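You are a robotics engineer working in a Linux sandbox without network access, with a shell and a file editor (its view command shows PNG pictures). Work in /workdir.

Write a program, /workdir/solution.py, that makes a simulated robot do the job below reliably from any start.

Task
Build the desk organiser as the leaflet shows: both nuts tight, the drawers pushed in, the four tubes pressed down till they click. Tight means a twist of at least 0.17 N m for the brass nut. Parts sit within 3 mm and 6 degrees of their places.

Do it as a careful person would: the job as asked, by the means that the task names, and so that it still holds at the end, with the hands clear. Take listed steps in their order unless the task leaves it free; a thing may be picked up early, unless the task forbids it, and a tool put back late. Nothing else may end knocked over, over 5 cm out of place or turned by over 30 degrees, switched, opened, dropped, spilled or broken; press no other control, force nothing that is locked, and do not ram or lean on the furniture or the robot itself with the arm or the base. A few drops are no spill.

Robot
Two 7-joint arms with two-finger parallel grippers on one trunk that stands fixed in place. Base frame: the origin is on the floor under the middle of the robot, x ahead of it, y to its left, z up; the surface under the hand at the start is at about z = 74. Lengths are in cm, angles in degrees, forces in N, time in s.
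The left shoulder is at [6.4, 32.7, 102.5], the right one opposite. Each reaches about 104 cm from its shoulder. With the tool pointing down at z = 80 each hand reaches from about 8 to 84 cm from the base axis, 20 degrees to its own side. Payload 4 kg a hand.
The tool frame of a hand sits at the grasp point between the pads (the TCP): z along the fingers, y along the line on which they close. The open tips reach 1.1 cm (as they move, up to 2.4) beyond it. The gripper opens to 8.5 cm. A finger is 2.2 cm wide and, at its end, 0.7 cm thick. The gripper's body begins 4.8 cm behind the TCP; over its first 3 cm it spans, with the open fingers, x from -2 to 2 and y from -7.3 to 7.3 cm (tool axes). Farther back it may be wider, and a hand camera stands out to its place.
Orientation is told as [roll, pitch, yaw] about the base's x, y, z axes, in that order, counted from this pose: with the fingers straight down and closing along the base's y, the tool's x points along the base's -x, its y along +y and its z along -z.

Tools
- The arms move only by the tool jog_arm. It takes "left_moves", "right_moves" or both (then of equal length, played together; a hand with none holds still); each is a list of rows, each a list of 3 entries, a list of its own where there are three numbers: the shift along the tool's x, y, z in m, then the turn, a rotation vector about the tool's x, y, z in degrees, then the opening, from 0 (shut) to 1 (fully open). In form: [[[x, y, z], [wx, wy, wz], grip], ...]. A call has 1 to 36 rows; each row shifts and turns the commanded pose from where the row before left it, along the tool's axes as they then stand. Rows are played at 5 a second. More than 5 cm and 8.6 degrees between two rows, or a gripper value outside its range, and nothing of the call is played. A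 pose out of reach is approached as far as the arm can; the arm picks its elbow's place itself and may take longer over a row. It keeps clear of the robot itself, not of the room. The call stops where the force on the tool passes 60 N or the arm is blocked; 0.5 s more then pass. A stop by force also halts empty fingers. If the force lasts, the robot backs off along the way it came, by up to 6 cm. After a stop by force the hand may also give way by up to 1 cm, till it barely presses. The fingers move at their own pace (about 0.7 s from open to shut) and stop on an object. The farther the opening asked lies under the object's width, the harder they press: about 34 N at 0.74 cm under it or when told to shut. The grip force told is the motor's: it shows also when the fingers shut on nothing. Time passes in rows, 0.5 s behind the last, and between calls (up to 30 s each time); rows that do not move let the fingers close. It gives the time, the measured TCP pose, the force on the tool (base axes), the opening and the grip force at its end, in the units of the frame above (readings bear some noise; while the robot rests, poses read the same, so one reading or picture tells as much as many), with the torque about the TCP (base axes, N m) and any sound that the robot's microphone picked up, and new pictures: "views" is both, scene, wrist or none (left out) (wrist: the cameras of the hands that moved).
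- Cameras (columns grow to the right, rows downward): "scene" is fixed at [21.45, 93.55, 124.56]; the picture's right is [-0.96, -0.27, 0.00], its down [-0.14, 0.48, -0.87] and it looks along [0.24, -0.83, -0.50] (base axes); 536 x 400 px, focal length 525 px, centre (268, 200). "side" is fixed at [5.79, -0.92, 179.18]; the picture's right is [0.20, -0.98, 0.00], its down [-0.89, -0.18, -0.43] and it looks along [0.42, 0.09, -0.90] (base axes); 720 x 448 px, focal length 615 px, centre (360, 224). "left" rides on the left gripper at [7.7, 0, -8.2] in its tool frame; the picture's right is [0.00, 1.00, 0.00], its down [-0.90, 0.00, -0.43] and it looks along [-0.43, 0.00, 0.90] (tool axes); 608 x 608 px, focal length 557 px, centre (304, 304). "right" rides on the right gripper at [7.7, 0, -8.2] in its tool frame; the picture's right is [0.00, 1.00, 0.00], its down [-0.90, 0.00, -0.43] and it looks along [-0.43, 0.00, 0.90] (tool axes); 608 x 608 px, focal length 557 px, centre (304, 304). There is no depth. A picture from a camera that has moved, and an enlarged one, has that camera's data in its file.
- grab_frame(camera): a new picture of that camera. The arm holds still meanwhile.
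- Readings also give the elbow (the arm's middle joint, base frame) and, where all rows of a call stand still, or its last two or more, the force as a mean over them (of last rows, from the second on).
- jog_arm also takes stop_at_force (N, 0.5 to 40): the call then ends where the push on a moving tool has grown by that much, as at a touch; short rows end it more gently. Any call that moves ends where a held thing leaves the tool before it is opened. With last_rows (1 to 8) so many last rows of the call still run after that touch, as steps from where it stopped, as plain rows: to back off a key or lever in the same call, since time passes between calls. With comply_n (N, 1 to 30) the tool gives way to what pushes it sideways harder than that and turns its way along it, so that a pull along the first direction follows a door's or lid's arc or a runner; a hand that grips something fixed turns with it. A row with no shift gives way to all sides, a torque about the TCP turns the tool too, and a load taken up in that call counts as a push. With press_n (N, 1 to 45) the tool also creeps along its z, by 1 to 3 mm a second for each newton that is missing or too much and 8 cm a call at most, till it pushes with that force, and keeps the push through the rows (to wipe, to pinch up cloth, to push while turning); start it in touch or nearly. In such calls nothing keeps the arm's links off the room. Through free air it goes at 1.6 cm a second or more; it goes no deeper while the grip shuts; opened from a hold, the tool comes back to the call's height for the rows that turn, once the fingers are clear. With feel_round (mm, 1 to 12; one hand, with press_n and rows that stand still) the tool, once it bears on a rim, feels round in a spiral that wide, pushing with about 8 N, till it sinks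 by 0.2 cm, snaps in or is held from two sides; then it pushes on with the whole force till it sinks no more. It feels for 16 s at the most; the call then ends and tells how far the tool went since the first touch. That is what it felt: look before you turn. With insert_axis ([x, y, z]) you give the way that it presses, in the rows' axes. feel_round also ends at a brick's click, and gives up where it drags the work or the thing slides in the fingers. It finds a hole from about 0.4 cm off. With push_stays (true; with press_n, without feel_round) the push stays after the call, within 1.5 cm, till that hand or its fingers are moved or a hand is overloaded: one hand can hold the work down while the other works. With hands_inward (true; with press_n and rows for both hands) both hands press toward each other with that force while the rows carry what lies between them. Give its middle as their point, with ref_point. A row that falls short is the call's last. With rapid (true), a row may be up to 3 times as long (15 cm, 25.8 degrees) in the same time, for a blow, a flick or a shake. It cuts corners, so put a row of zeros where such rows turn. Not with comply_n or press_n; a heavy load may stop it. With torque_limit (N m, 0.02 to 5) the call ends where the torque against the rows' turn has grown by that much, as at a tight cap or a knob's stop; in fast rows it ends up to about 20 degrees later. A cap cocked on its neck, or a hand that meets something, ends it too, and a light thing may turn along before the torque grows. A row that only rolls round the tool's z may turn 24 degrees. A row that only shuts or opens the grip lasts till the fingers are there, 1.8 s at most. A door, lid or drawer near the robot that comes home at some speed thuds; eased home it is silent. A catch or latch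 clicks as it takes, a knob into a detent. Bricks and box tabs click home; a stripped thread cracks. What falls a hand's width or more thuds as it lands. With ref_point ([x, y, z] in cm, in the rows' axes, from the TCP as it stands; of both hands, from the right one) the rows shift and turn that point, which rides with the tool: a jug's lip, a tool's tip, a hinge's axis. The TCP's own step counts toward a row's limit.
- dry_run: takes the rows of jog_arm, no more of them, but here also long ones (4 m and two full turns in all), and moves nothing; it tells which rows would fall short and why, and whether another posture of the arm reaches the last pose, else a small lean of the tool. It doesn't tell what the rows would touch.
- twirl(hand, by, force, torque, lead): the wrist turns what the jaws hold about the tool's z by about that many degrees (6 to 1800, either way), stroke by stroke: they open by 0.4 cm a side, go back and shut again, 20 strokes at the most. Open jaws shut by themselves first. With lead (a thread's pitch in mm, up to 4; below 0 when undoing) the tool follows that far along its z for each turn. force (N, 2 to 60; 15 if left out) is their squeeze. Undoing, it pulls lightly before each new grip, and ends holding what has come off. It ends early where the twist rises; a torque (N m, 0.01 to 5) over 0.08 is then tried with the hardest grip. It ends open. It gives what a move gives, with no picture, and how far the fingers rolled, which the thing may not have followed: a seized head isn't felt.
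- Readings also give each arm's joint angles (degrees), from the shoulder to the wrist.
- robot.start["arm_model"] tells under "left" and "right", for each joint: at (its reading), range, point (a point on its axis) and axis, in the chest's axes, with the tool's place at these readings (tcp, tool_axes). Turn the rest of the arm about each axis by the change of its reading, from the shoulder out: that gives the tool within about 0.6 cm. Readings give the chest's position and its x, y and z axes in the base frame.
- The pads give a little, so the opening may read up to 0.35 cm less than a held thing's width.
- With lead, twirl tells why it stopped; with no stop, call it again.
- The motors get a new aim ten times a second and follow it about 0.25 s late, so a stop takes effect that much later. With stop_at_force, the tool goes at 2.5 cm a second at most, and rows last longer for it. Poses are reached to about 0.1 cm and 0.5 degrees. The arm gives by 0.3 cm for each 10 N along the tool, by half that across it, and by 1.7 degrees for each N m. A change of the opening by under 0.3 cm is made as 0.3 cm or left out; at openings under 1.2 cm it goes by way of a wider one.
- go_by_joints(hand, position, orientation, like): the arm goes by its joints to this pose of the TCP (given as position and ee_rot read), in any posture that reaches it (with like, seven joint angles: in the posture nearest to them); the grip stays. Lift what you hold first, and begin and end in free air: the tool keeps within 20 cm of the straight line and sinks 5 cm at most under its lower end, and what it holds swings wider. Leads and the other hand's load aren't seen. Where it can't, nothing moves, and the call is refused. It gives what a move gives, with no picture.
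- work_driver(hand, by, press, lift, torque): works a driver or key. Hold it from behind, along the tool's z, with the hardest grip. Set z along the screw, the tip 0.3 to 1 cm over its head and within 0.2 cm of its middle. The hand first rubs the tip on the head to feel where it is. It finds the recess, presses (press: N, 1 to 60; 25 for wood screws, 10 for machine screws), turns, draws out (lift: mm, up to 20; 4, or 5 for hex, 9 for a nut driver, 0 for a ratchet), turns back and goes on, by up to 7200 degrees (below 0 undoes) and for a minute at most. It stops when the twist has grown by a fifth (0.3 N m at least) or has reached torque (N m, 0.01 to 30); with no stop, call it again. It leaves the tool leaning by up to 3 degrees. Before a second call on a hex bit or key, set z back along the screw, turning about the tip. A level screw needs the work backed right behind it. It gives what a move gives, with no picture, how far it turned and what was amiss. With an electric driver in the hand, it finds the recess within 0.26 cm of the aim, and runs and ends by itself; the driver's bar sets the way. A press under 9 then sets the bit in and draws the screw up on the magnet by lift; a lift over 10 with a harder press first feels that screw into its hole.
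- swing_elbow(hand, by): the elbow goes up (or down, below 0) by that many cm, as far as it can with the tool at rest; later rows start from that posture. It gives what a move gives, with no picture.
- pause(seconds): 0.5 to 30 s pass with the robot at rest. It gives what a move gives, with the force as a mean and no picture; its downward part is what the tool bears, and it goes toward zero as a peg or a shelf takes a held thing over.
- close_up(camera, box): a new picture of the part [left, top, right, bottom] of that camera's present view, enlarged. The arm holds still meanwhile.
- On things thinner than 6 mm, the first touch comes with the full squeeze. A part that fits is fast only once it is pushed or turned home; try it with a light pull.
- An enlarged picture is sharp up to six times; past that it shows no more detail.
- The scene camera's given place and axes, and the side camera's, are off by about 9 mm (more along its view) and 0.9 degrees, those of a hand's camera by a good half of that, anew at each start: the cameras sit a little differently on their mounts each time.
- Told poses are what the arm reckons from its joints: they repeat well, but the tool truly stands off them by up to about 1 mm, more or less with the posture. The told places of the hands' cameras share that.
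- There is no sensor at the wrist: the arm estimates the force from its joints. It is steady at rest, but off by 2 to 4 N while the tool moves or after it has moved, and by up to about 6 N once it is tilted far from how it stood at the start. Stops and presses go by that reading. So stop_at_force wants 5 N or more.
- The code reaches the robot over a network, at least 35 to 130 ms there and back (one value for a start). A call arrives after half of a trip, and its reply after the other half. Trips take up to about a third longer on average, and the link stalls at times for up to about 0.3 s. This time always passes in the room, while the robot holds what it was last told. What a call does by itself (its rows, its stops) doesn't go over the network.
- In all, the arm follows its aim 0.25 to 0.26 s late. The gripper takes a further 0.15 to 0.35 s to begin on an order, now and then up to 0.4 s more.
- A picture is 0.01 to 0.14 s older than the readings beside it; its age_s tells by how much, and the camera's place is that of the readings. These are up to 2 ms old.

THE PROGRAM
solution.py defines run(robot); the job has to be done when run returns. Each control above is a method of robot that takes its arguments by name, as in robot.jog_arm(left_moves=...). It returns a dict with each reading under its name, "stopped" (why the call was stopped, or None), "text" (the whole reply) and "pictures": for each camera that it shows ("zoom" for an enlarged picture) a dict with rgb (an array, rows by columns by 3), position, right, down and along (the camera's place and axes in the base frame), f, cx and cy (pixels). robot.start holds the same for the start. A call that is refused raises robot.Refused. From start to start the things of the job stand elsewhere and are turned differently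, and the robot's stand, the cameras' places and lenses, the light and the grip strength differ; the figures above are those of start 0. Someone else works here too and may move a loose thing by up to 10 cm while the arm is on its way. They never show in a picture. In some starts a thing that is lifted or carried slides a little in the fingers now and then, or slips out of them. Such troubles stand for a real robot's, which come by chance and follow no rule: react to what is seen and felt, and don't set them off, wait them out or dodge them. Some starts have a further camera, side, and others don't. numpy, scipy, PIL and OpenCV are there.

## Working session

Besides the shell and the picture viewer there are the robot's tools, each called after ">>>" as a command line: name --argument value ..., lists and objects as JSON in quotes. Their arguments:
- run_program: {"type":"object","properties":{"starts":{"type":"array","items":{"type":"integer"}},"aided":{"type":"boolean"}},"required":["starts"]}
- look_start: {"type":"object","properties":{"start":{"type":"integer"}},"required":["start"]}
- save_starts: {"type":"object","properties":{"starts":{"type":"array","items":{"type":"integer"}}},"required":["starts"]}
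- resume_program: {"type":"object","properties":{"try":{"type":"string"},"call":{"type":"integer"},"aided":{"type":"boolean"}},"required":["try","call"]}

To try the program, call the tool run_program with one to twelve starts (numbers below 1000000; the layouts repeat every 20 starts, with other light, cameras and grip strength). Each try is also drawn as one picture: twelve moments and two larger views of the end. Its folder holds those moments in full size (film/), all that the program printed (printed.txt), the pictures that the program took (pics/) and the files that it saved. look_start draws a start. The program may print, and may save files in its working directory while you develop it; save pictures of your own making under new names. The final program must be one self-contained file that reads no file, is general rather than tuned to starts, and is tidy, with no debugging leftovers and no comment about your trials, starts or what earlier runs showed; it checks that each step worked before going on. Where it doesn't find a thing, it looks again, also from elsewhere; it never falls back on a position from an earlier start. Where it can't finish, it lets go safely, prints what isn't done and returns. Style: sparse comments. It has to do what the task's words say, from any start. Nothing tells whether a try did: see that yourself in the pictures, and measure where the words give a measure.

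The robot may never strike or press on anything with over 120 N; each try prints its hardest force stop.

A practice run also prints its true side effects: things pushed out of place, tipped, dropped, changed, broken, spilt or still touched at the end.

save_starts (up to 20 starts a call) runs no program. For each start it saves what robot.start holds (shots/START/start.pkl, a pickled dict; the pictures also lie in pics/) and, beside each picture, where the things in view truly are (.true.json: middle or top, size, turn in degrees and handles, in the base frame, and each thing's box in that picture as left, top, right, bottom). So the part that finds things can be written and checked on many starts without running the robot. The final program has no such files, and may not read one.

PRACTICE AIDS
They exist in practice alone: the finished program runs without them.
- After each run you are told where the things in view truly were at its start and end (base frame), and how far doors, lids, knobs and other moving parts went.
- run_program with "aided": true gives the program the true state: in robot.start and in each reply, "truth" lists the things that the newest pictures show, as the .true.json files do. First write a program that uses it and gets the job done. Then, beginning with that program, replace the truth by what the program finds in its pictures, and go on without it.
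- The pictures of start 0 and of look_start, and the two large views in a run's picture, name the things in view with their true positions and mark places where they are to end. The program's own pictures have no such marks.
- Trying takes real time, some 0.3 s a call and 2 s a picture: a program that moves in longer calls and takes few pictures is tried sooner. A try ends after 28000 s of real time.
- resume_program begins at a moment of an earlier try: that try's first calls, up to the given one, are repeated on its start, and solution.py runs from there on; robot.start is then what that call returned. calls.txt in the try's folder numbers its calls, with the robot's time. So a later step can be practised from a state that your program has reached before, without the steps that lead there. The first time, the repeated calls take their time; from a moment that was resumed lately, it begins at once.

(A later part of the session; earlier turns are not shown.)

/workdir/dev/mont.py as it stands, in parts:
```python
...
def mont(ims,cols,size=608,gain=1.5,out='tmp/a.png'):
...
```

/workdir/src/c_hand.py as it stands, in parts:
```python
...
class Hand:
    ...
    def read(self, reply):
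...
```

```bash
cd /workdir; cat src/e_vision.py dev/lib.py dev/mont.py dev/dbg.py; cat tmp/t.py
```

```text
class View:
    """A picture from a hand camera, with the tool pose at which it was taken."""

    def __init__(self, picture, tcp, mount, opening, white=None):
        axes = Rotation.from_matrix(np.array([picture["right"], picture["down"], picture["along"]]).T).as_matrix()
        self.tool = Pose(tcp, axes @ CAMERA.R.T)
        self.camera = self.tool @ mount
        self.f, self.centre = picture["f"], vec(picture["cx"], picture["cy"]) - 0.5
        self.rgb, self.fingers, self.white = picture["rgb"], gripper(opening), white
        self.size = vec(*self.rgb.shape[1::-1])
        logs = np.log(cv2.GaussianBlur(np.float32(self.rgb), (0, 0), 0.8) + 12)
        self.tones = cv2.transform(logs, np.float32([[0.35, 0.5, 0.15], [1.2, -1.2, 0], [0.35, 0.35, -0.7]]))
        self.maps = {}

    def project(self, points):
        q = (points - self.camera.p) @ self.camera.R
        return q[..., :2] / np.maximum(q[..., 2:], 0.5) * self.f + self.centre

    def on_level(self, pixels, z):
        rays = np.c_[(np.atleast_2d(pixels) - self.centre) / self.f, np.ones(len(np.atleast_2d(pixels)))] @ self.camera.R.T
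        return self.camera.p + rays * ((z - self.camera.p[2]) / np.minimum(rays[:, 2:], -0.05))

    def inside(self, pixels, border=3):
        return ((pixels > border) & (pixels < self.size - 1 - border)).all(-1)

    def scale(self, point):
        return self.f / max(norm(point - self.camera.p), 1.0)

    def unhidden(self, points, blockers):
        """Which points are in the picture and not behind the fingers or the (shape, pose, margin) blockers."""
        seen = self.inside(self.project(points))
        for shape, pose, margin in [(self.fingers, self.tool, 0.06), *blockers]:
            eye, local = pose.inv @ self.camera.p, pose.inv @ points
            if not seen.any() or np.linalg.norm(np.cross(unit(local[seen] - eye), shape.middle - eye), axis=1).min() > shape.radius + 0.3:
                continue
            for prism in shape.prisms:
                if prism.distance(eye[None])[0] > 1.5:
                    seen[seen] = ~prism.hides(eye, local[seen], margin)
        return seen

    def visible_edges(self, shape, pose, blockers):
        e = shape.edges
        to_eye = unit(pose.inv @ self.camera.p - e[:, :3])
        a, b, kind = (to_eye * e[:, 6:9]).sum(1), (to_eye * e[:, 9:12]).sum(1), e[:, 12]
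        e = e[np.where(kind == 0, np.maximum(a, b) > 0, np.where(kind == 1, a * b < 0, b > 0.2))
              & (abs((to_eye * e[:, 3:6]).sum(1)) < 0.97)]
        return e[self.unhidden(pose @ e[:, :3], [(shape, pose, -0.025), *blockers])]

    def visible_skin(self, shape, pose, blockers):
        s = shape.skin
        keep = (unit(pose.inv @ self.camera.p - s[:, :3]) * s[:, 3:]).sum(1) > 0.25
        keep[keep] = self.unhidden(pose @ s[keep, :3], [(shape, pose, -0.025), *blockers])
        return s[keep, :3], shape.paints[keep]

    def across(self, edges, pose):
        """Pixels of the edge points and the picture's directions across them (for a hole's rim: inward)."""
        points = pose @ edges[:, :3]
        pixels = self.project(points)
        along = unit(self.project(points + 0.01 * edges[:, 3:6] @ pose.R.T) - pixels)
        normals = np.c_[-along[:, 1], along[:, 0]]
        flip = ((self.project(points + 0.01 * edges[:, 6:9] @ pose.R.T) - pixels) * normals).sum(1) < 0
        return pixels, np.where(flip[:, None], -normals, normals)

    def find_edges(self, edges, pose, reach):
        """Looks across each edge point for the picture's edge: its pixel, the direction across it, and a weight."""
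        pixels, normals = self.across(edges, pose)
        ticks = np.arange(-np.ceil(reach) - 1.5, np.ceil(reach) + 1.6, 0.5)
        along = np.c_[normals[:, 1], -normals[:, 0]]
        profile = 0
        for side in (-1.5, 0, 1.5):
            at = np.float32(pixels[:, None] + normals[:, None] * ticks[:, None] + side * along[:, None])
            profile = profile + cv2.remap(self.tones, at[..., 0], at[..., 1], cv2.INTER_LINEAR, borderMode=cv2.BORDER_REPLICATE) / 3
        slope = profile[:, 2:] - profile[:, :-2]
        strength = np.linalg.norm(slope, axis=2)
        strength *= np.where((edges[:, 12:] == 2) & (slope[..., 0] > 0), 0.4, 1)
        before, here, after = strength[:, :-2], strength[:, 1:-1], strength[:, 2:]
        ticks = ticks[2:-2]
        merit = np.where((here >= before) & (here > after) & (here > 0.012),
                         np.sqrt(np.minimum(here, 0.15)) * np.exp(-(ticks / reach) ** 2), 0)
        row, best = np.arange(len(edges)), merit.argmax(1)
        a, b, c = before[row, best], here[row, best], after[row, best]
        shift = ticks[best] + np.clip(0.25 * (a - c) / np.minimum(a - 2 * b + c, -1e-6), -0.3, 0.3)
        return pixels + normals * shift[:, None], normals, (merit[row, best] > 0) * np.clip(b / 0.05, 0, 1)


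def draw(view, items, zoom=1):
    pass


def spread(shifts, turns, frame=np.eye(3)):
    """Information matrix of a pose with these standard deviations along the frame's axes (cm, degrees)."""
    both = np.kron(np.eye(2), frame)
    return both @ np.diag(1 / np.r_[shifts, turns] ** 2) @ both.T


def fit(shape, pose, views, prior, blockers=(), reach=0.4, centre=None):
    """Pulls the shape's edges onto the pictures'. The prior is an information matrix about centre (else pose)."""
    centre = centre or pose
    for k, share in enumerate((1, 1, 0.6, 0.4, 0.25, 0.15, 0.1, 0.1)):
        if k in (0, 2, 5):
            seen = [(view, view.visible_edges(shape, pose, blockers)) for view in views]
            seen = [(view, edges) for view, edges in seen if len(edges) > 3]
        found = []
        for view, edges in seen:
            pixels = max(2.0, share * reach * view.scale(pose @ shape.middle))
            found.append((view, edges[:, :3], pixels, *view.find_edges(edges, pose, pixels)))
        for _ in range(3):
            information, pull, support = prior.copy(), prior @ pose.offset(centre), []
            for view, local, pixels, targets, normals, weights in found:
                q = view.camera.inv @ (pose @ local)
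                miss = ((targets - view.project(pose @ local)) * normals).sum(1)
                grad = view.f / q[:, 2:] * np.c_[normals, -(normals * q[:, :2]).sum(1) / q[:, 2]] @ view.camera.R.T @ pose.R
                J = np.c_[grad, np.radians(np.cross(local, grad))]
                w = weights / (1 + (miss / (0.3 * pixels)) ** 2) ** 2 / max(1.0, 0.3 * pixels) ** 2
                information += J.T @ (J * w[:, None])
                pull += J.T @ (w * miss)
                support.append(np.minimum(weights * 2, 1) * (abs(miss) < max(1.2, 0.035 * view.scale(pose @ shape.middle))))
            pose = pose.nudged(np.linalg.solve(information, pull))
    support = np.concatenate(support) if support else np.zeros(1)
    return Fit(pose, float(support.mean()), len(support), information)


class Fit:
    def __init__(self, pose, support, count, information):
        self.pose, self.support, self.count, self.information = pose, support, count, information
import glob,pickle,sys,time,json
sys.path.insert(0,'/workdir/dev')
from mont import mont
exec(''.join(open(f).read() for f in sorted(glob.glob('/workdir/src/*.py'))))
np.set_printoptions(precision=2,suppress=True,linewidth=200)
def overlay(view,items,blockers=(),up=2,gain=1.4):
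    im=cv2.resize(np.clip(view.rgb*gain,0,255).astype(np.uint8),None,fx=up,fy=up,interpolation=cv2.INTER_CUBIC)
    for shape,pose in items:
        e=view.visible_edges(shape,pose,blockers)
        for u in view.project(pose@e[:,:3]): cv2.circle(im,tuple(int(v) for v in np.round(((u+.5)*up-.5)*16)),18,(255,0,255),-1,cv2.LINE_AA,4)
    return im
import pickle,sys,numpy as np,cv2
def mont(ims,cols,size=608,gain=1.5,out='tmp/a.png'):
    rows=(len(ims)+cols-1)//cols
    W=np.zeros((rows*size,cols*size,3),np.uint8)
    for i,(tag,im) in enumerate(ims):
        im=np.clip(im.astype(float)*gain,0,255).astype(np.uint8)
        s=size/max(im.shape[:2]); im=cv2.resize(im,None,fx=s,fy=s,interpolation=cv2.INTER_AREA) if s!=1 else im.copy()
        cv2.putText(im,str(tag),(5,20),0,.6,(255,0,255),2)
        W[(i//cols)*size:(i//cols)*size+im.shape[0],(i%cols)*size:(i%cols)*size+im.shape[1]]=im
    cv2.imwrite(out,W[...,::-1])


import pickle
np.set_printoptions(precision=2, suppress=True, linewidth=200)
def brief(h):
    r=h.reply;s=h.side
    extra=[l for l in r['text'].split('\n') if not l.startswith(('t:','left_','right_','chest','left joints','right joints'))]
    return f"t={r['t']} p={h.pose.p} err={h.aim.offset(h.pose)} F={h.force} w={h.width} gf={h.finger_force} q={np.round(h.q)} {r['stopped']} {extra}"
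SHOTS=[]
def shot(h,tag,zoom=1,target=None):
    if zoom==1: p=h.robot.grab_frame(camera=h.side)['pictures'][h.side]
    else:
        z=304/zoom;u=np.array([304.,304])
        if target is not None:
            q=(h.pose@h.mount).inv@target;u=np.clip(u+557.3*q[:2]/q[2],z,608-z)
        p=h.robot.close_up(camera=h.side,box=[u[0]-z,u[1]-z,u[0]+z,u[1]+z])['pictures']['zoom']
    SHOTS.append((tag,h.side,p,{k:v for k,v in h.reply.items() if k!='pictures'}))
def dump(): pickle.dump(SHOTS,open('survey.pkl','wb'))
exec(open('dev/lib.py').read())
import re
c=pickle.load(open('tmp/cal0b.pkl','rb'));M={h:CAMERA.nudged(c[h]) for h in c}
o=pickle.load(open('runs/003_start0/survey.pkl','rb'))
L=[l for l in open('runs/003_start0/printed.txt') if l.startswith('    t=')];i=-1;V={}
for t,h,p in o:
    if not t.endswith('z'): i+=1
    V[t+h[0]]=View(p,eval(re.search(r' p=(\[.*?\])',L[i]).group(1)),M[h],8.5)
pr=spread((.3,.3,.05),(.1,.1,2))
out=[]
for name,pose,vs in[('floor',flat(56.45,11,74),['floorLzl','rodzl']),('deck',flat(40,11,74),['handlezl']),('drawer',flat(44.1,-11,75.3,2),['drawertopzr','drawersidezr','drawerfrontzr']),('cheek',flat(46.5,43.4,75.3,-5),['cheektopzl','wallsidezl']),('wall',flat(57.5,37.8,75.3,-5),['walltopzl'])]:
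    t=time.time();f=fit(SHAPES[name],pose,[V[v] for v in vs],pr);print(name,f.pose.p,f.pose.yaw,f.support,f.count,time.time()-t)
    out+=[(v,overlay(V[v],[(SHAPES[name],f.pose)],up=1)) for v in vs]
mont(out,3,gain=1)
pickle.dump({k:0 for k in V},open('tmp/k.pkl','wb'))
```

View /workdir/start0/pics/000_scene.png

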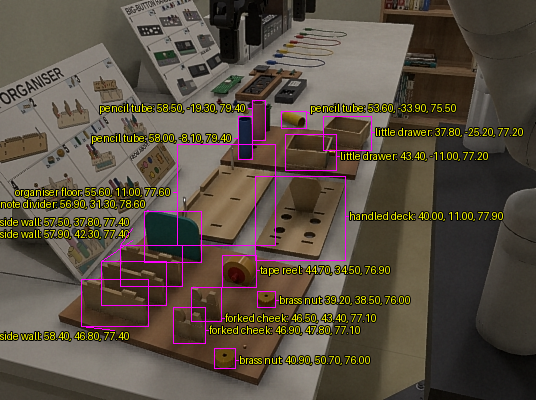

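View /workdir/start0/pics/000_side.png

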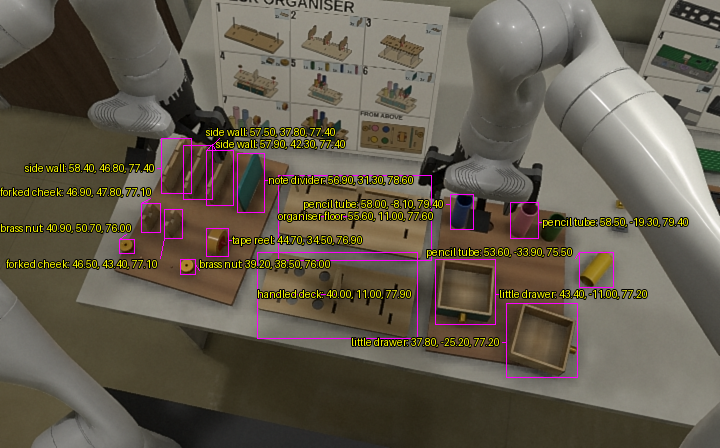

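```bash
cd /workdir; head -c 9000 tmp/summ.txt; ls runs/005_start0 shots/0 shots/0/pics; cat solution.py | tail -80
```

```text
== 0 ['scene', 'right', 'left', 'side'] [44.46, 31.25, 109.65] [0.0, 0.0, 0.1] [45.39, -7.41, 107.45] [0.0, 0.0, 0.0] [-0.01, -0.01, 102.47] [('scene', 525.2, (400, 536)), ('right', 557.3, (608, 608)), ('left', 557.3, (608, 608)), ('side', 615.4, (448, 720))]
    brass nut [39.2, 38.5, 76.0] [2.4, 2.4, 1.4] -10.0 0 [75.3, 76.7] 
    brass nut [40.9, 50.7, 76.0] [2.4, 2.4, 1.4] -67.0 0 [75.3, 76.7] 
    forked cheek [46.5, 43.4, 77.1] [0.6, 4.4, 5.2] -95.0 0 [74.5, 79.7] 
    forked cheek [46.9, 47.8, 77.1] [0.6, 4.4, 5.2] -95.0 0 [74.5, 79.7] 
    handled deck [40.0, 11.0, 77.9] [27.0, 11.0, 7.9] -90.0 0 [74.0, 81.9] 
    little drawer [37.8, -25.2, 77.2] [9.1, 10.4, 3.9] -9.0 0 [75.3, 79.2] 
    little drawer [43.4, -11.0, 77.2] [9.1, 10.4, 3.9] -88.0 0 [75.3, 79.2] 
    note divider [56.9, 31.3, 78.6] [0.6, 9.6, 8.3] -95.0 0 [74.5, 82.8] 
    organiser floor [55.6, 11.0, 77.6] [27.0, 12.7, 7.3] -90.0 0 [74.0, 81.3] 
    pencil tube [53.6, -33.9, 75.5] [3.0, 3.0, 6.8] 149.0 91 [73.9, 77.0] 
    pencil tube [58.0, -8.1, 79.4] [3.0, 3.0, 9.8] 92.0 0 [74.5, 84.3] 
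    pencil tube [58.5, -19.3, 79.4] [3.0, 3.0, 9.8] 92.0 0 [74.5, 84.3] 
    side wall [57.5, 37.8, 77.4] [0.6, 10.0, 5.8] -95.0 0 [74.5, 80.3] 
    side wall [57.9, 42.3, 77.4] [0.6, 10.0, 5.8] -95.0 0 [74.5, 80.3] 
    side wall [58.4, 46.8, 77.4] [0.6, 10.0, 5.8] -95.0 0 [74.5, 80.3] 
    tape reel [44.7, 34.5, 76.9] [3.9, 4.8, 4.8] -95.0 0 [74.5, 79.3] 
== 1 ['scene', 'right', 'left', 'side'] [49.15, 23.18, 106.02] [0.0, 0.0, 0.0] [49.56, -22.29, 101.04] [0.0, 0.0, 0.1] [0.0, 0.01, 102.48] [('scene', 492.3, (400, 536)), ('right', 557.3, (608, 608)), ('left', 557.3, (608, 608)), ('side', 452.2, (448, 720))]
    brass nut [43.6, 40.1, 76.0] [2.4, 2.4, 1.4] 16.0 0 [75.3, 76.7] 
    brass nut [45.7, 29.5, 76.0] [2.4, 2.4, 1.4] 168.0 0 [75.3, 76.7] 
    forked cheek [49.7, 37.6, 77.1] [0.6, 4.4, 5.2] -89.0 0 [74.5, 79.7] 
    forked cheek [49.8, 33.1, 77.1] [0.6, 4.4, 5.2] -89.0 0 [74.5, 79.7] 
    handled deck [45.0, 1.0, 77.9] [27.0, 11.0, 7.9] -90.0 0 [74.0, 81.9] 
    little drawer [46.0, -23.0, 77.2] [9.1, 10.4, 3.9] -112.0 0 [75.3, 79.2] 
    little drawer [54.2, -37.5, 77.2] [9.1, 10.4, 3.9] -71.0 0 [75.3, 79.2] 
    note divider [61.6, 22.3, 78.6] [0.6, 9.6, 8.3] -89.0 0 [74.5, 82.8] 
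    organiser floor [59.6, -0.5, 77.6] [27.0, 12.7, 7.3] -92.0 0 [74.0, 81.3] 
    pencil tube [64.8, -20.0, 79.4] [3.0, 3.0, 9.8] 92.0 0 [74.5, 84.3] 
    pencil tube [65.0, -25.6, 77.9] [3.0, 3.0, 6.8] 92.0 0 [74.5, 81.3] 
    pencil tube [65.2, -31.2, 79.4] [3.0, 3.0, 9.8] 92.0 0 [74.5, 84.3] 
    side wall [61.2, 37.8, 77.4] [0.6, 10.0, 5.8] -89.0 0 [74.5, 80.3] 
    side wall [61.3, 33.3, 77.4] [0.6, 10.0, 5.8] -89.0 0 [74.5, 80.3] 
    side wall [61.4, 28.8, 77.4] [0.6, 10.0, 5.8] -89.0 0 [74.5, 80.3] 
    tape reel [49.0, 24.1, 76.9] [3.9, 4.8, 4.8] -89.0 0 [74.5, 79.3] 
== 2 ['scene', 'right', 'left', 'side'] [50.62, 19.69, 99.53] [0.0, 0.0, 0.0] [50.65, -19.64, 100.19] [0.0, 0.0, 0.1] [0.01, -0.01, 102.47] [('scene', 549.5, (400, 536)), ('right', 557.3, (608, 608)), ('left', 557.3, (608, 608)), ('side', 615.4, (448, 720))]
    brass nut [47.7, 29.3, 76.0] [2.4, 2.4, 1.4] 93.0 0 [75.3, 76.7] 
    brass nut [48.8, 37.0, 76.0] [2.4, 2.4, 1.4] 84.0 0 [75.3, 76.7] 
    forked cheek [54.9, 36.7, 77.1] [0.6, 4.4, 5.2] -87.0 0 [74.5, 79.7] 
    forked cheek [55.1, 32.2, 77.1] [0.6, 4.4, 5.2] -87.0 0 [74.5, 79.7] 
    handled deck [50.0, 1.0, 77.9] [27.0, 11.0, 7.9] -90.0 0 [74.0, 81.9] 
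    little drawer [52.4, -38.3, 77.2] [9.1, 10.4, 3.9] 106.0 0 [75.3, 79.2] 
    little drawer [55.2, -22.9, 77.2] [9.1, 10.4, 3.9] -86.0 0 [75.3, 79.2] 
    note divider [67.1, 21.7, 78.6] [0.6, 9.6, 8.3] -87.0 0 [74.5, 82.8] 
    organiser floor [65.7, 1.0, 77.6] [27.0, 12.7, 7.3] -90.0 0 [74.0, 81.3] 
    pencil tube [69.7, -19.6, 79.4] [3.0, 3.0, 9.8] 94.0 0 [74.5, 84.3] 
    pencil tube [70.1, -25.2, 77.9] [3.0, 3.0, 6.8] 94.0 0 [74.5, 81.3] 
    pencil tube [70.4, -30.8, 79.4] [3.0, 3.0, 9.8] 94.0 0 [74.5, 84.3] 
    side wall [66.3, 37.2, 77.4] [0.6, 10.0, 5.8] -87.0 0 [74.5, 80.3] 
    side wall [66.6, 32.7, 77.4] [0.6, 10.0, 5.8] -87.0 0 [74.5, 80.3] 
    side wall [66.8, 28.2, 77.4] [0.6, 10.0, 5.8] -87.0 0 [74.5, 80.3] 
    tape reel [54.5, 23.1, 76.9] [3.9, 4.8, 4.8] -87.0 0 [74.5, 79.3] 
== 3 ['scene', 'right', 'left', 'side'] [49.77, 30.23, 103.97] [0.0, -0.1, 0.2] [51.2, -18.15, 102.67] [0.1, 0.0, 0.1] [0.01, 0.0, 102.49] [('scene', 490.4, (400, 536)), ('right', 557.3, (608, 608)), ('left', 557.3, (608, 608)), ('side', 446.1, (448, 720))]
    brass nut [43.0, 29.9, 76.0] [2.4, 2.4, 1.4] -109.0 0 [75.3, 76.7] 
    brass nut [44.7, 34.6, 76.0] [2.4, 2.4, 1.4] -154.0 0 [75.3, 76.7] 
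    forked cheek [49.9, 33.8, 77.1] [0.6, 4.4, 5.2] -97.0 0 [74.5, 79.7] 
    forked cheek [50.5, 38.2, 77.1] [0.6, 4.4, 5.2] -97.0 0 [74.5, 79.7] 
    handled deck [45.0, 1.0, 77.9] [27.0, 11.0, 7.9] -90.0 0 [74.0, 81.9] 
    little drawer [42.2, -23.7, 77.2] [9.1, 10.4, 3.9] -116.0 0 [75.3, 79.2] 
    little drawer [54.3, -37.3, 77.2] [9.1, 10.4, 3.9] -37.0 0 [75.3, 79.2] 
    note divider [60.0, 21.4, 78.6] [0.6, 9.6, 8.3] -97.0 0 [74.5, 82.8] 
    organiser floor [60.6, 1.0, 77.6] [27.0, 12.7, 7.3] -90.0 0 [74.0, 81.3] 
    pencil tube [62.3, -19.4, 79.4] [3.0, 3.0, 9.8] 97.0 0 [74.5, 84.3] 
    pencil tube [63.0, -24.9, 77.9] [3.0, 3.0, 6.8] 97.0 0 [74.5, 81.3] 
    pencil tube [75.9, -29.6, 75.5] [3.0, 3.0, 9.8] 96.0 90 [73.8, 77.2] 
    side wall [60.8, 27.9, 77.4] [0.6, 10.0, 5.8] -97.0 0 [74.5, 80.3] 
    side wall [61.3, 32.4, 77.4] [0.6, 10.0, 5.8] -97.0 0 [74.5, 80.3] 
    side wall [61.9, 36.8, 77.4] [0.6, 10.0, 5.8] -97.0 0 [74.5, 80.3] 
    tape reel [47.8, 24.9, 76.9] [3.9, 4.8, 4.8] -97.0 0 [74.5, 79.3] 
== 4 ['scene', 'right', 'left', 'side'] [41.47, 35.13, 109.89] [0.0, -0.1, 0.0] [37.54, -2.08, 105.89] [0.1, 0.0, 0.1] [0.01, 0.0, 102.47] [('scene', 549.5, (400, 536)), ('right', 557.3, (608, 608)), ('left', 557.3, (608, 608)), ('side', 431.1, (448, 720))]
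    brass nut [39.0, 40.9, 76.0] [2.4, 2.4, 1.4] 91.0 0 [75.3, 76.7] 
    brass nut [40.2, 48.1, 76.0] [2.4, 2.4, 1.4] 108.0 0 [75.3, 76.7] 
    forked cheek [46.3, 48.0, 77.1] [0.6, 4.4, 5.2] -89.0 0 [74.5, 79.7] 
    forked cheek [46.4, 43.5, 77.1] [0.6, 4.4, 5.2] -89.0 0 [74.5, 79.7] 
    handled deck [40.0, 11.0, 77.9] [27.0, 11.0, 7.9] -90.0 0 [74.0, 81.9] 
    little drawer [44.3, -11.4, 77.2] [9.1, 10.4, 3.9] -90.0 0 [75.3, 79.2] 
    little drawer [46.1, -30.1, 77.1] [9.1, 10.4, 3.9] 26.0 12 [73.7, 80.4] 
    note divider [58.1, 32.8, 78.6] [0.6, 9.6, 8.3] -89.0 0 [74.5, 82.8] 
    organiser floor [55.3, 12.4, 77.6] [27.0, 12.7, 7.3] -94.0 0 [74.0, 81.3] 
    pencil tube [59.0, -20.3, 79.4] [3.0, 3.0, 9.8] 90.0 0 [74.5, 84.3] 
    pencil tube [59.0, -14.7, 77.9] [3.0, 3.0, 6.8] 90.0 0 [74.5, 81.3] 
    pencil tube [59.0, -9.1, 79.4] [3.0, 3.0, 9.8] 90.0 0 [74.5, 84.3] 
    side wall [57.8, 48.3, 77.4] [0.6, 10.0, 5.8] -89.0 0 [74.5, 80.3] 
    side wall [57.9, 43.8, 77.4] [0.6, 10.0, 5.8] -89.0 0 [74.5, 80.3] 
    side wall [58.0, 39.3, 77.4] [0.6, 10.0, 5.8] -89.0 0 [74.5, 80.3] 
    tape reel [45.6, 34.5, 76.9] [3.9, 4.8, 4.8] -89.0 0 [74.5, 79.3] 
== 5 ['scene', 'right', 'left', 'side'] [42.83, 16.73, 107.42] [0.0, 0.0, 0.0] [50.46, -20.2, 101.13] [0.0, -0.1, 0.1] [0.0, -0.01, 102.48] [('scene', 549.5, (400, 536)), ('right', 557.3, (608, 608)), ('left', 557.3, (608, 608)), ('side', 541.9, (448, 720))]
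    brass nut [47.5, 37.1, 76.0] [2.4, 2.4, 1.4] 87.0 0 [75.3, 76.7] 
    brass nut [48.2, 41.0, 76.0] [2.4, 2.4, 1.4] -13.0 0 [75.3, 76.7] 
    forked cheek [54.8, 33.3, 77.1] [0.6, 4.4, 5.2] -93.0 0 [74.5, 79.7] 
    forked cheek [55.0, 37.8, 77.1] [0.6, 4.4, 5.2] -93.0 0 [74.5, 79.7] 
    handled deck [49.3, 0.9, 77.9] [27.0, 11.0, 7.9] -95.0 0 [74.0, 81.9] 
    little drawer [54.3, -33.6, 77.2] [9.1, 10.4, 3.9] -90.0 0 [75.3, 79.2] 
    little drawer [54.3, -21.4, 77.2] [9.1, 10.4, 3.9] -90.0 0 [75.3, 79.2] 
    note divider [65.8, 21.8, 78.6] [0.6, 9.6, 8.3] -93.0 0 [74.5, 82.8] 
    organiser floor [64.8, 0.8, 77.6] [27.0, 12.7, 7.3] -88.0 0 [74.0, 81.3] 
    pencil tube [54.0, -43.4, 75.5] [3.0, 3.0, 6.8] 177.0 91 [73.9, 77.0] 
    pencil tube [69.0, -30.3, 79.4] [3.0, 3.0, 9.8] 90.0 0 [74.5, 84.3] 
    pencil tube [69.0, -19.1, 79.4] [3.0, 3.0, 9.8] 90.0 0 [74.5, 84.3] 
    side wall [66.1, 28.3, 77.4] [0.6, 10.0, 5.8] -93.0 0 [74.5, 80.3] 
    side wall [66.3, 32.8, 77.4] [0.6, 10.0, 5.8] -93.0 0 [74.5, 80.3] 
    side wall [66.5, 37.3, 77.4] [0.6, 10.0, 5.8] -93.0 0 [74.5, 80.3] 
    tape reel [53.4, 24.4, 76.9] [3.9, 4.8, 4.8] -93.0 0 [74.5, 79.3] 
== 6 ['scene', 'right', 'left', 'side'] [51.08, 18.45, 101.83] [0.0, 0.1, 0.0] [46.7, -27.79, 108.82] [0.0, -0.1, 0.0] [0.01, -0.02, 102.5] [('scene', 494.7, (400, 536)), ('right', 557.3, (608, 608)), ('left', 557.3, (608, 608)), ('side', 584.8, (448, 720))]
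    brass nut [35.1, 30.1, 76.0] [2.4, 2.4, 1.4] 9.0 0 [75.3, 76.7] 
    brass nut [50.4, 32.2, 75.3] [2.4, 2.4, 1.4] -17runs/005_start0:
calls.txt
film
film.png
pics
printed.txt
solution.py
survey.pkl

shots/0:
pics
start.pkl

shots/0/pics:
000_left.json
000_left.png
000_left.true.json
000_right.json
000_right.png
000_right.true.json
000_scene.json
000_scene.png
000_scene.true.json
000_side.json
000_side.png
000_side.true.json
        scored = []
        for q in self.arm.postures(goal):
            room = min(self.arm.follow(q, later)[1], self.arm.margin(q))
            outward = self.sign * self.arm.forward(q)[1][3][1]
            if room >= 0:
                scored.append((min(room, 30) + 0.5 * min(outward, 35) - 0.02 * abs(q - self.q).max(), room, q))
        return [s[1:] for s in sorted(scored, key=lambda s: -s[0])]

    def go(self, goal, then=(), safe=SAFE):
        """Travels to the goal above the work, in a posture that also reaches the poses after it."""
        later = through([goal, *then], step=6, degrees=12)
        routes = [(self.arm.follow(self.q, route + later)[1], route) for route in self.routes(self.aim, goal, safe)]
        for need in (6, 0):
            for room, route in routes:
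                if room >= need and self.reaches(route + later):
                    return self.arrive(route, goal)
            over = goal.at_height(max(goal.p[2], safe + 6))
            for room, q in [p for p in self.best_postures(over, [goal, *then]) if p[0] >= need][:4]:
                if self.change_posture(over, q) and self.reaches(between(over, goal) + later):
                    return self.arrive(between(self.aim, goal), goal)
            routes = [(self.arm.follow(self.q, route + later)[1], route) for route in self.routes(self.aim, goal, safe)]
        raise Trouble(f"the {self.side} hand does not reach {np.round(goal.p)}")

    def change_posture(self, goal, q):
        self.move(self.aim.at_height(max(self.aim.p[2], goal.p[2])))
        rpy = Rotation.from_matrix(goal.R @ DOWN).as_euler("xyz", degrees=True)
        try:
            self.call("go_by_joints", position=goal.p.tolist(), orientation=rpy.tolist(), like=q.tolist())
        except self.robot.Refused:
            return False
        return self.pose.gap(goal)[0] < 2

    def arrive(self, route, goal):
        if not self.play(route + [goal]) or self.pose.gap(goal)[0] > 1.0 or self.pose.gap(goal)[1] > 3.0:
            raise Trouble(f"the {self.side} hand was stopped on its way")
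        self.settle(goal, 0.15, 0.6)


import pickle
np.set_printoptions(precision=2, suppress=True, linewidth=200)
def brief(h):
    r=h.reply;s=h.side
    extra=[l for l in r['text'].split('\n') if not l.startswith(('t:','left_','right_','chest','left joints','right joints'))]
    return f"t={r['t']} p={h.pose.p} err={h.aim.offset(h.pose)} F={h.force} w={h.width} gf={h.finger_force} q={np.round(h.q)} {r['stopped']} {extra}"
SHOTS=[]
def shot(h,tag,zoom=1,target=None):
    if zoom==1: p=h.robot.grab_frame(camera=h.side)['pictures'][h.side]
    else:
        z=304/zoom;u=np.array([304.,304])
        if target is not None:
            q=(h.pose@h.mount).inv@target;u=np.clip(u+557.3*q[:2]/q[2],z,608-z)
        p=h.robot.close_up(camera=h.side,box=[u[0]-z,u[1]-z,u[0]+z,u[1]+z])['pictures']['zoom']
    SHOTS.append((tag,h.side,p,{k:v for k,v in h.reply.items() if k!='pictures'}))
def dump(): pickle.dump(SHOTS,open('survey.pkl','wb'))
def run(robot):
    try: main(robot)
    finally: dump()
def main(robot):
    L,R=Hand(robot,'left'),Hand(robot,'right')
    show=tool_pose([50,12,100])
    side=view_pose(vec(50,12,97),26,90,-64.6)
    R.go(side); print('R',brief(R))
    def present(A,B,tag,zoom,show,low=3):
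        for yaw in(0,90):
            g=Pose(show.p,turn(Z,yaw*A.sign)@show.R); A.go(g); print(tag,brief(A)); B.read(A.reply)
            shot(B,f'{tag}{yaw}',zoom,show.p-low*Z)
            if yaw==0: shot(A,tag+'own')
    for w in(8.5,3,0):
        L.set_opening(w); present(L,R,f'grip{w}',1,show)
    for tag,p,yaw,op,zoom,low in[('wall',[57.5,37.8,79.7],-5,2.5,2,2),('cheek',[46.5,43.4,80.5],-5,2.5,3,3),('divider',[56.9,31.3,83],-5,2.5,2,4),('reel',[44.7,34.5,80],-5,4,3.5,3),('nut',[39.2,38.5,78.2],0,4,6,2),('deck',[40,11,81.5],0,3,1,4)]:
        g=tool_pose(p,yaw); L.set_opening(op); L.go(g.up(8),[g]); L.move(g); print('at',brief(L)); L.set_opening(0); print('shut',brief(L)); shot(L,tag+'grip')
        L.move(g.up(2),step=1); print('lift',brief(L))
        if tag=='deck':
            L.go(show); R.read(L.reply); shot(R,'deck0',1); shot(L,'deckown')
        else: present(L,R,tag,zoom,show,low)
        L.go(g.up(2),[g]); L.move(g,step=.5,stop_at_force=8); print('back',brief(L)); L.set_opening(op); L.move(g.up(8))
    L.go(tool_pose([45,45,105]))
    g=tool_pose([58,-8.1,84]); R.set_opening(4.5); R.go(g.up(6),[g]); R.move(g); R.set_opening(0); print('tube',brief(R)); R.move(g.up(2),step=1); print('lift',brief(R))
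    show=tool_pose([50,-2,100]); R.go(show)
    L.go(view_pose(vec(50,-2,95),26,-90,-64.6)); R.read(L.reply); shot(L,'tube',2); shot(L,'tubez',5,vec(50,-2,91)); shot(R,'tubeown')
```

```bash
cd /workdir; cat > tmp/t2.py <<'E'
exec(open('dev/lib.py').read())
o=pickle.load(open('runs/003_start0/survey.pkl','rb'))
print([(t,h[0]) for t,h,p in o])
o5=pickle.load(open('runs/005_start0/survey.pkl','rb'))
print([(t,h[0]) for t,h,p,r in o5])
mont([(t+h[0],p['rgb']) for t,h,p in o if not t.endswith('z')][:20],5,380)
E
python tmp/t2.py; ls runs runs/002_start0
```

```text
[('cal0', 'l'), ('cal1', 'l'), ('cal2', 'l'), ('cal3', 'l'), ('cal4', 'l'), ('cal5', 'l'), ('cal6', 'l'), ('cal7', 'l'), ('deckL', 'l'), ('deckLz', 'l'), ('deckR', 'l'), ('deckRz', 'l'), ('floorL', 'l'), ('floorLz', 'l'), ('floorR', 'l'), ('floorRz', 'l'), ('handle', 'l'), ('handlez', 'l'), ('rod', 'l'), ('rodz', 'l'), ('walltop', 'l'), ('walltopz', 'l'), ('cheektop', 'l'), ('cheektopz', 'l'), ('wallside', 'l'), ('wallsidez', 'l'), ('cheekside', 'l'), ('cheeksidez', 'l'), ('nutside', 'l'), ('nutsidez', 'l'), ('reel', 'l'), ('reelz', 'l'), ('divider', 'l'), ('dividerz', 'l'), ('cal0', 'r'), ('cal1', 'r'), ('cal2', 'r'), ('cal3', 'r'), ('cal4', 'r'), ('cal5', 'r'), ('cal6', 'r'), ('drawertop', 'r'), ('drawertopz', 'r'), ('drawerfront', 'r'), ('drawerfrontz', 'r'), ('drawerside', 'r'), ('drawersidez', 'r'), ('tubelie', 'r'), ('tubeliez', 'r'), ('tubelie2', 'r'), ('tubelie2z', 'r'), ('tubes', 'r'), ('tubesz', 'r')]
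[('grip8.50', 'r'), ('grip8.5own', 'l'), ('grip8.590', 'r'), ('grip30', 'r'), ('grip3own', 'l'), ('grip390', 'r'), ('grip00', 'r'), ('grip0own', 'l'), ('grip090', 'r'), ('wallgrip', 'l'), ('wall0', 'r'), ('wallown', 'l'), ('wall90', 'r'), ('cheekgrip', 'l'), ('cheek0', 'r'), ('cheekown', 'l'), ('cheek90', 'r'), ('dividergrip', 'l'), ('divider0', 'r'), ('dividerown', 'l'), ('divider90', 'r'), ('reelgrip', 'l'), ('reel0', 'r'), ('reelown', 'l'), ('reel90', 'r'), ('nutgrip', 'l'), ('nut0', 'r'), ('nutown', 'l'), ('nut90', 'r'), ('deckgrip', 'l'), ('deck0', 'r'), ('deckown', 'l'), ('tube', 'l'), ('tubez', 'l'), ('tubeown', 'r')]
runs:
002_start0
003_start0
004_start0
005_start0

runs/002_start0:
calls.txt
film
film.png
pics
printed.txt
solution.py
```

View /workdir/tmp/a.png

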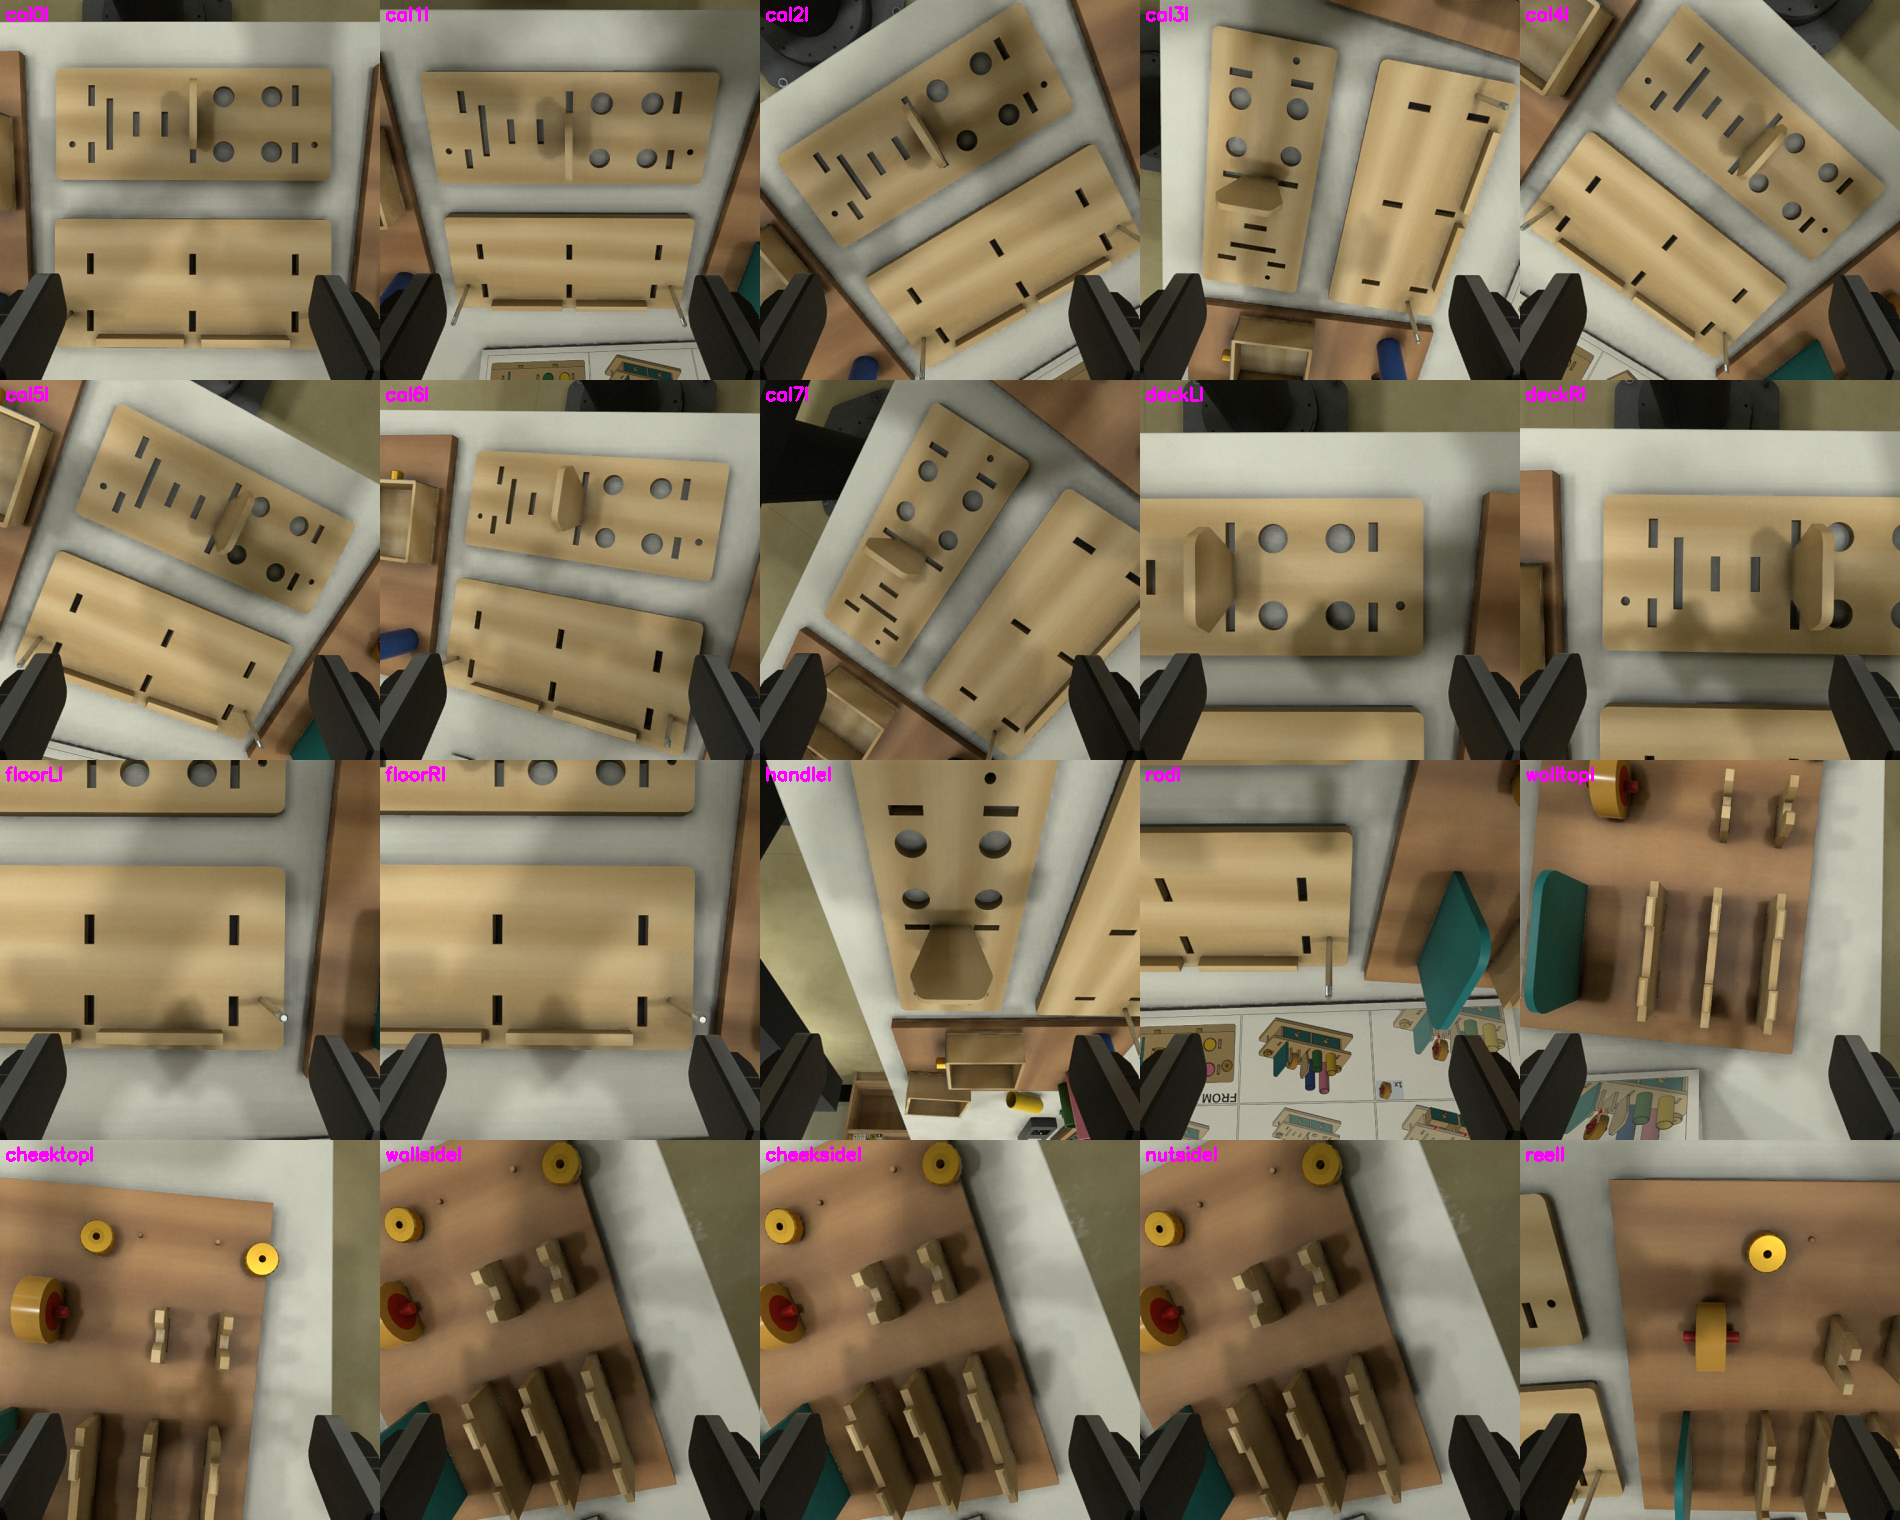

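```bash
cd /workdir; cat > tmp/t2.py <<'E'
exec(open('dev/lib.py').read())
o=pickle.load(open('runs/003_start0/survey.pkl','rb'))
o5=pickle.load(open('runs/005_start0/survey.pkl','rb'))
mont([(t+h[0],p['rgb']) for t,h,p,r in o5 if t.endswith(('grip',)) or t in('deckown','tubeown','nutown','tube')]+[(t+h[0],p['rgb']) for t,h,p in o if t in('drawertop','drawerfront','drawersidez','tubelie','tubes')],5,380)
E
python tmp/t2.py; python - <<'E'
import re
t=open('/workdir/tmp/summ.txt').read()
for blk in t.split('== ')[1:]:
    L=blk.split('\n');n=L[0].split()[0]
    def g(name): return ' '.join(re.sub(r'\s+',' ',re.sub(r'\[[^\]]*\] (-?[\d.]+ \d+) \[.*',r'\1',l.split(name)[1].replace('] [','] [',1))).replace(', ',',') for l in L if name in l)
    print(n,'F',g('organiser floor'),'|N',g('brass nut'),'|T',g('pencil tube'),'|D',g('little drawer'))
E
```

```text
0 F  [55.6,11.0,77.6] -90.0 0 |N  [39.2,38.5,76.0] -10.0 0  [40.9,50.7,76.0] -67.0 0 |T  [53.6,-33.9,75.5] 149.0 91  [58.0,-8.1,79.4] 92.0 0  [58.5,-19.3,79.4] 92.0 0 |D  [37.8,-25.2,77.2] -9.0 0  [43.4,-11.0,77.2] -88.0 0
1 F  [59.6,-0.5,77.6] -92.0 0 |N  [43.6,40.1,76.0] 16.0 0  [45.7,29.5,76.0] 168.0 0 |T  [64.8,-20.0,79.4] 92.0 0  [65.0,-25.6,77.9] 92.0 0  [65.2,-31.2,79.4] 92.0 0 |D  [46.0,-23.0,77.2] -112.0 0  [54.2,-37.5,77.2] -71.0 0
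2 F  [65.7,1.0,77.6] -90.0 0 |N  [47.7,29.3,76.0] 93.0 0  [48.8,37.0,76.0] 84.0 0 |T  [69.7,-19.6,79.4] 94.0 0  [70.1,-25.2,77.9] 94.0 0  [70.4,-30.8,79.4] 94.0 0 |D  [52.4,-38.3,77.2] 106.0 0  [55.2,-22.9,77.2] -86.0 0
3 F  [60.6,1.0,77.6] -90.0 0 |N  [43.0,29.9,76.0] -109.0 0  [44.7,34.6,76.0] -154.0 0 |T  [62.3,-19.4,79.4] 97.0 0  [63.0,-24.9,77.9] 97.0 0  [75.9,-29.6,75.5] 96.0 90 |D  [42.2,-23.7,77.2] -116.0 0  [54.3,-37.3,77.2] -37.0 0
4 F  [55.3,12.4,77.6] -94.0 0 |N  [39.0,40.9,76.0] 91.0 0  [40.2,48.1,76.0] 108.0 0 |T  [59.0,-20.3,79.4] 90.0 0  [59.0,-14.7,77.9] 90.0 0  [59.0,-9.1,79.4] 90.0 0 |D  [44.3,-11.4,77.2] -90.0 0  [46.1,-30.1,77.1] 26.0 12
5 F  [64.8,0.8,77.6] -88.0 0 |N  [47.5,37.1,76.0] 87.0 0  [48.2,41.0,76.0] -13.0 0 |T  [54.0,-43.4,75.5] 177.0 91  [69.0,-30.3,79.4] 90.0 0  [69.0,-19.1,79.4] 90.0 0 |D  [54.3,-33.6,77.2] -90.0 0  [54.3,-21.4,77.2] -90.0 0
6 F  [51.4,-8.5,77.6] -97.0 0 |N  [35.1,30.1,76.0] 9.0 0  [50.4,32.2,75.3] -179.0 90 |T  [52.7,-52.8,75.5] 89.0 90  [54.0,-40.3,79.4] 90.0 0  [54.0,-29.1,79.4] 90.0 0 |D  [37.2,-47.5,77.2] 19.0 0  [42.2,-31.8,77.2] 100.0 0
7 F  [59.9,-2.4,77.6] -90.0 0 |N  [45.1,27.9,76.0] -170.0 0  [54.1,23.9,76.0] 84.0 0 |T  [53.2,-49.6,75.5] -19.0 91  [64.0,-24.1,79.4] 90.0 0  [79.3,-37.7,75.5] -74.0 90 |D  [47.1,-39.8,77.2] -15.0 0  [49.3,-26.4,77.2] -90.0 0
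8 F  [66.4,12.4,77.6] -89.0 0 |N  [52.0,42.0,76.0] 60.0 0  [59.5,39.0,76.0] -140.0 0 |T  [68.7,-20.6,79.4] 86.0 0  [69.0,-15.1,77.9] 86.0 0  [69.4,-9.5,79.4] 86.0 0 |D  [51.0,-26.2,77.2] -115.0 0  [54.6,-10.8,77.2] -94.0 0
9 F  [45.6,1.0,77.6] -90.0 0 |N  [28.7,34.7,76.0] -115.0 0  [32.7,28.2,76.0] 103.0 0 |T  [34.3,-43.6,75.5] 126.0 91  [49.8,-18.3,79.4] 91.0 0  [50.0,-29.5,79.4] 91.0 0 |D  [35.1,-20.9,77.2] -89.0 0  [39.8,-33.2,77.2] 85.0 0
10 F  [45.1,-8.8,77.6] -89.0 0 |N  [28.2,19.9,76.0] 89.0 0  [28.8,28.8,76.0] -74.0 0 |T  [38.8,-53.3,75.5] 180.0 91  [49.0,-40.3,79.4] 90.0 0  [49.0,-29.1,79.4] 90.0 0 |D  [30.3,-42.4,77.2] 88.0 0  [32.3,-30.8,77.2] -180.0 0
11 F  [44.0,1.3,77.6] -90.0 0 |N  [30.0,31.2,76.0] 1.0 0  [30.8,35.5,76.0] -10.0 0 |T  [43.3,-42.6,75.5] -167.0 91  [49.0,-30.3,79.4] 90.0 0  [49.0,-19.1,79.4] 90.0 0 |D  [31.8,-34.0,77.2] -134.0 0  [34.3,-21.4,77.2] -90.0 0
12 F  [60.7,11.0,77.6] -90.0 0 |N  [44.7,46.6,76.0] 92.0 0  [53.5,39.4,76.0] 89.0 0 |T  [60.3,-33.8,75.5] 155.0 91  [64.0,-20.3,79.4] 90.0 0  [64.0,-9.1,79.4] 90.0 0 |D  [47.2,-25.6,77.2] 20.0 0  [49.3,-11.4,77.2] -90.0 0
13 F  [45.7,-9.0,77.6] -90.0 0 |N  [27.4,25.7,76.0] 92.0 0  [27.5,19.7,76.0] 92.0 0 |T  [47.6,-29.8,79.4] 91.0 0  [47.7,-35.4,77.9] 91.0 0  [55.1,-46.9,75.5] -16.0 90 |D  [32.9,-32.3,77.2] -89.0 0  [36.7,-44.1,77.2] 84.0 0
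14 F  [59.0,11.3,77.6] -91.0 0 |N  [43.3,51.5,75.2] -6.0 90  [52.9,39.0,76.0] -29.0 0 |T  [63.8,-8.6,79.4] 91.0 0  [64.0,-14.2,77.9] 91.0 0  [64.1,-19.8,79.4] 91.0 0 |D  [46.2,-28.1,77.2] -65.0 0  [46.5,-10.4,77.2] 164.0 0
15 F  [61.9,1.7,77.6] -87.0 0 |N  [43.9,32.8,76.0] 85.0 0  [46.6,36.5,76.0] 171.0 0 |T  [58.7,-41.4,75.5] -81.0 90  [63.8,-17.9,79.4] 100.0 0  [65.6,-29.0,79.4] 100.0 0 |D  [44.2,-24.1,77.2] -44.0 0  [49.2,-39.3,77.2] -76.0 0
16 F  [57.0,-4.1,77.6] -84.0 0 |N  [37.1,25.3,76.0] 92.0 0  [39.1,30.7,76.0] -58.0 0 |T  [60.6,-24.3,79.4] 94.0 0  [61.0,-29.9,77.9] 94.0 0  [61.5,-35.5,79.4] 94.0 0 |D  [40.8,-28.6,77.2] -169.0 0  [50.7,-40.5,77.2] 178.0 0
17 F  [50.7,-4.0,77.6] -90.0 0 |N  [34.3,30.7,76.0] 58.0 0  [43.5,39.2,74.7] 177.0 180 |T  [54.0,-35.3,79.4] 90.0 0  [54.0,-24.1,79.4] 90.0 0  [56.0,-47.7,75.5] -155.0 90 |D  [35.1,-39.2,77.2] 131.0 0  [39.3,-26.4,77.2] -90.0 0
18 F  [65.7,-4.0,77.6] -90.0 0 |N  [47.4,25.7,76.0] 87.0 0  [48.6,34.0,76.0] -69.0 0 |T  [61.9,-49.2,75.5] -5.0 91  [69.4,-24.5,79.4] 91.0 0  [69.6,-35.7,79.4] 91.0 0 |D  [52.1,-27.7,77.2] 174.0 0  [55.0,-39.3,77.2] -89.0 0
19 F  [64.9,11.7,77.6] -94.0 0 |N  [48.3,41.8,76.0] 87.0 0  [53.7,40.5,76.0] -83.0 0 |T  [59.5,-33.4,75.5] 147.0 91  [69.2,-8.8,79.4] 91.0 0  [69.4,-20.0,79.4] 91.0 0 |D  [49.2,-27.2,77.2] -87.0 0  [54.5,-11.4,77.2] -89.0 0
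```

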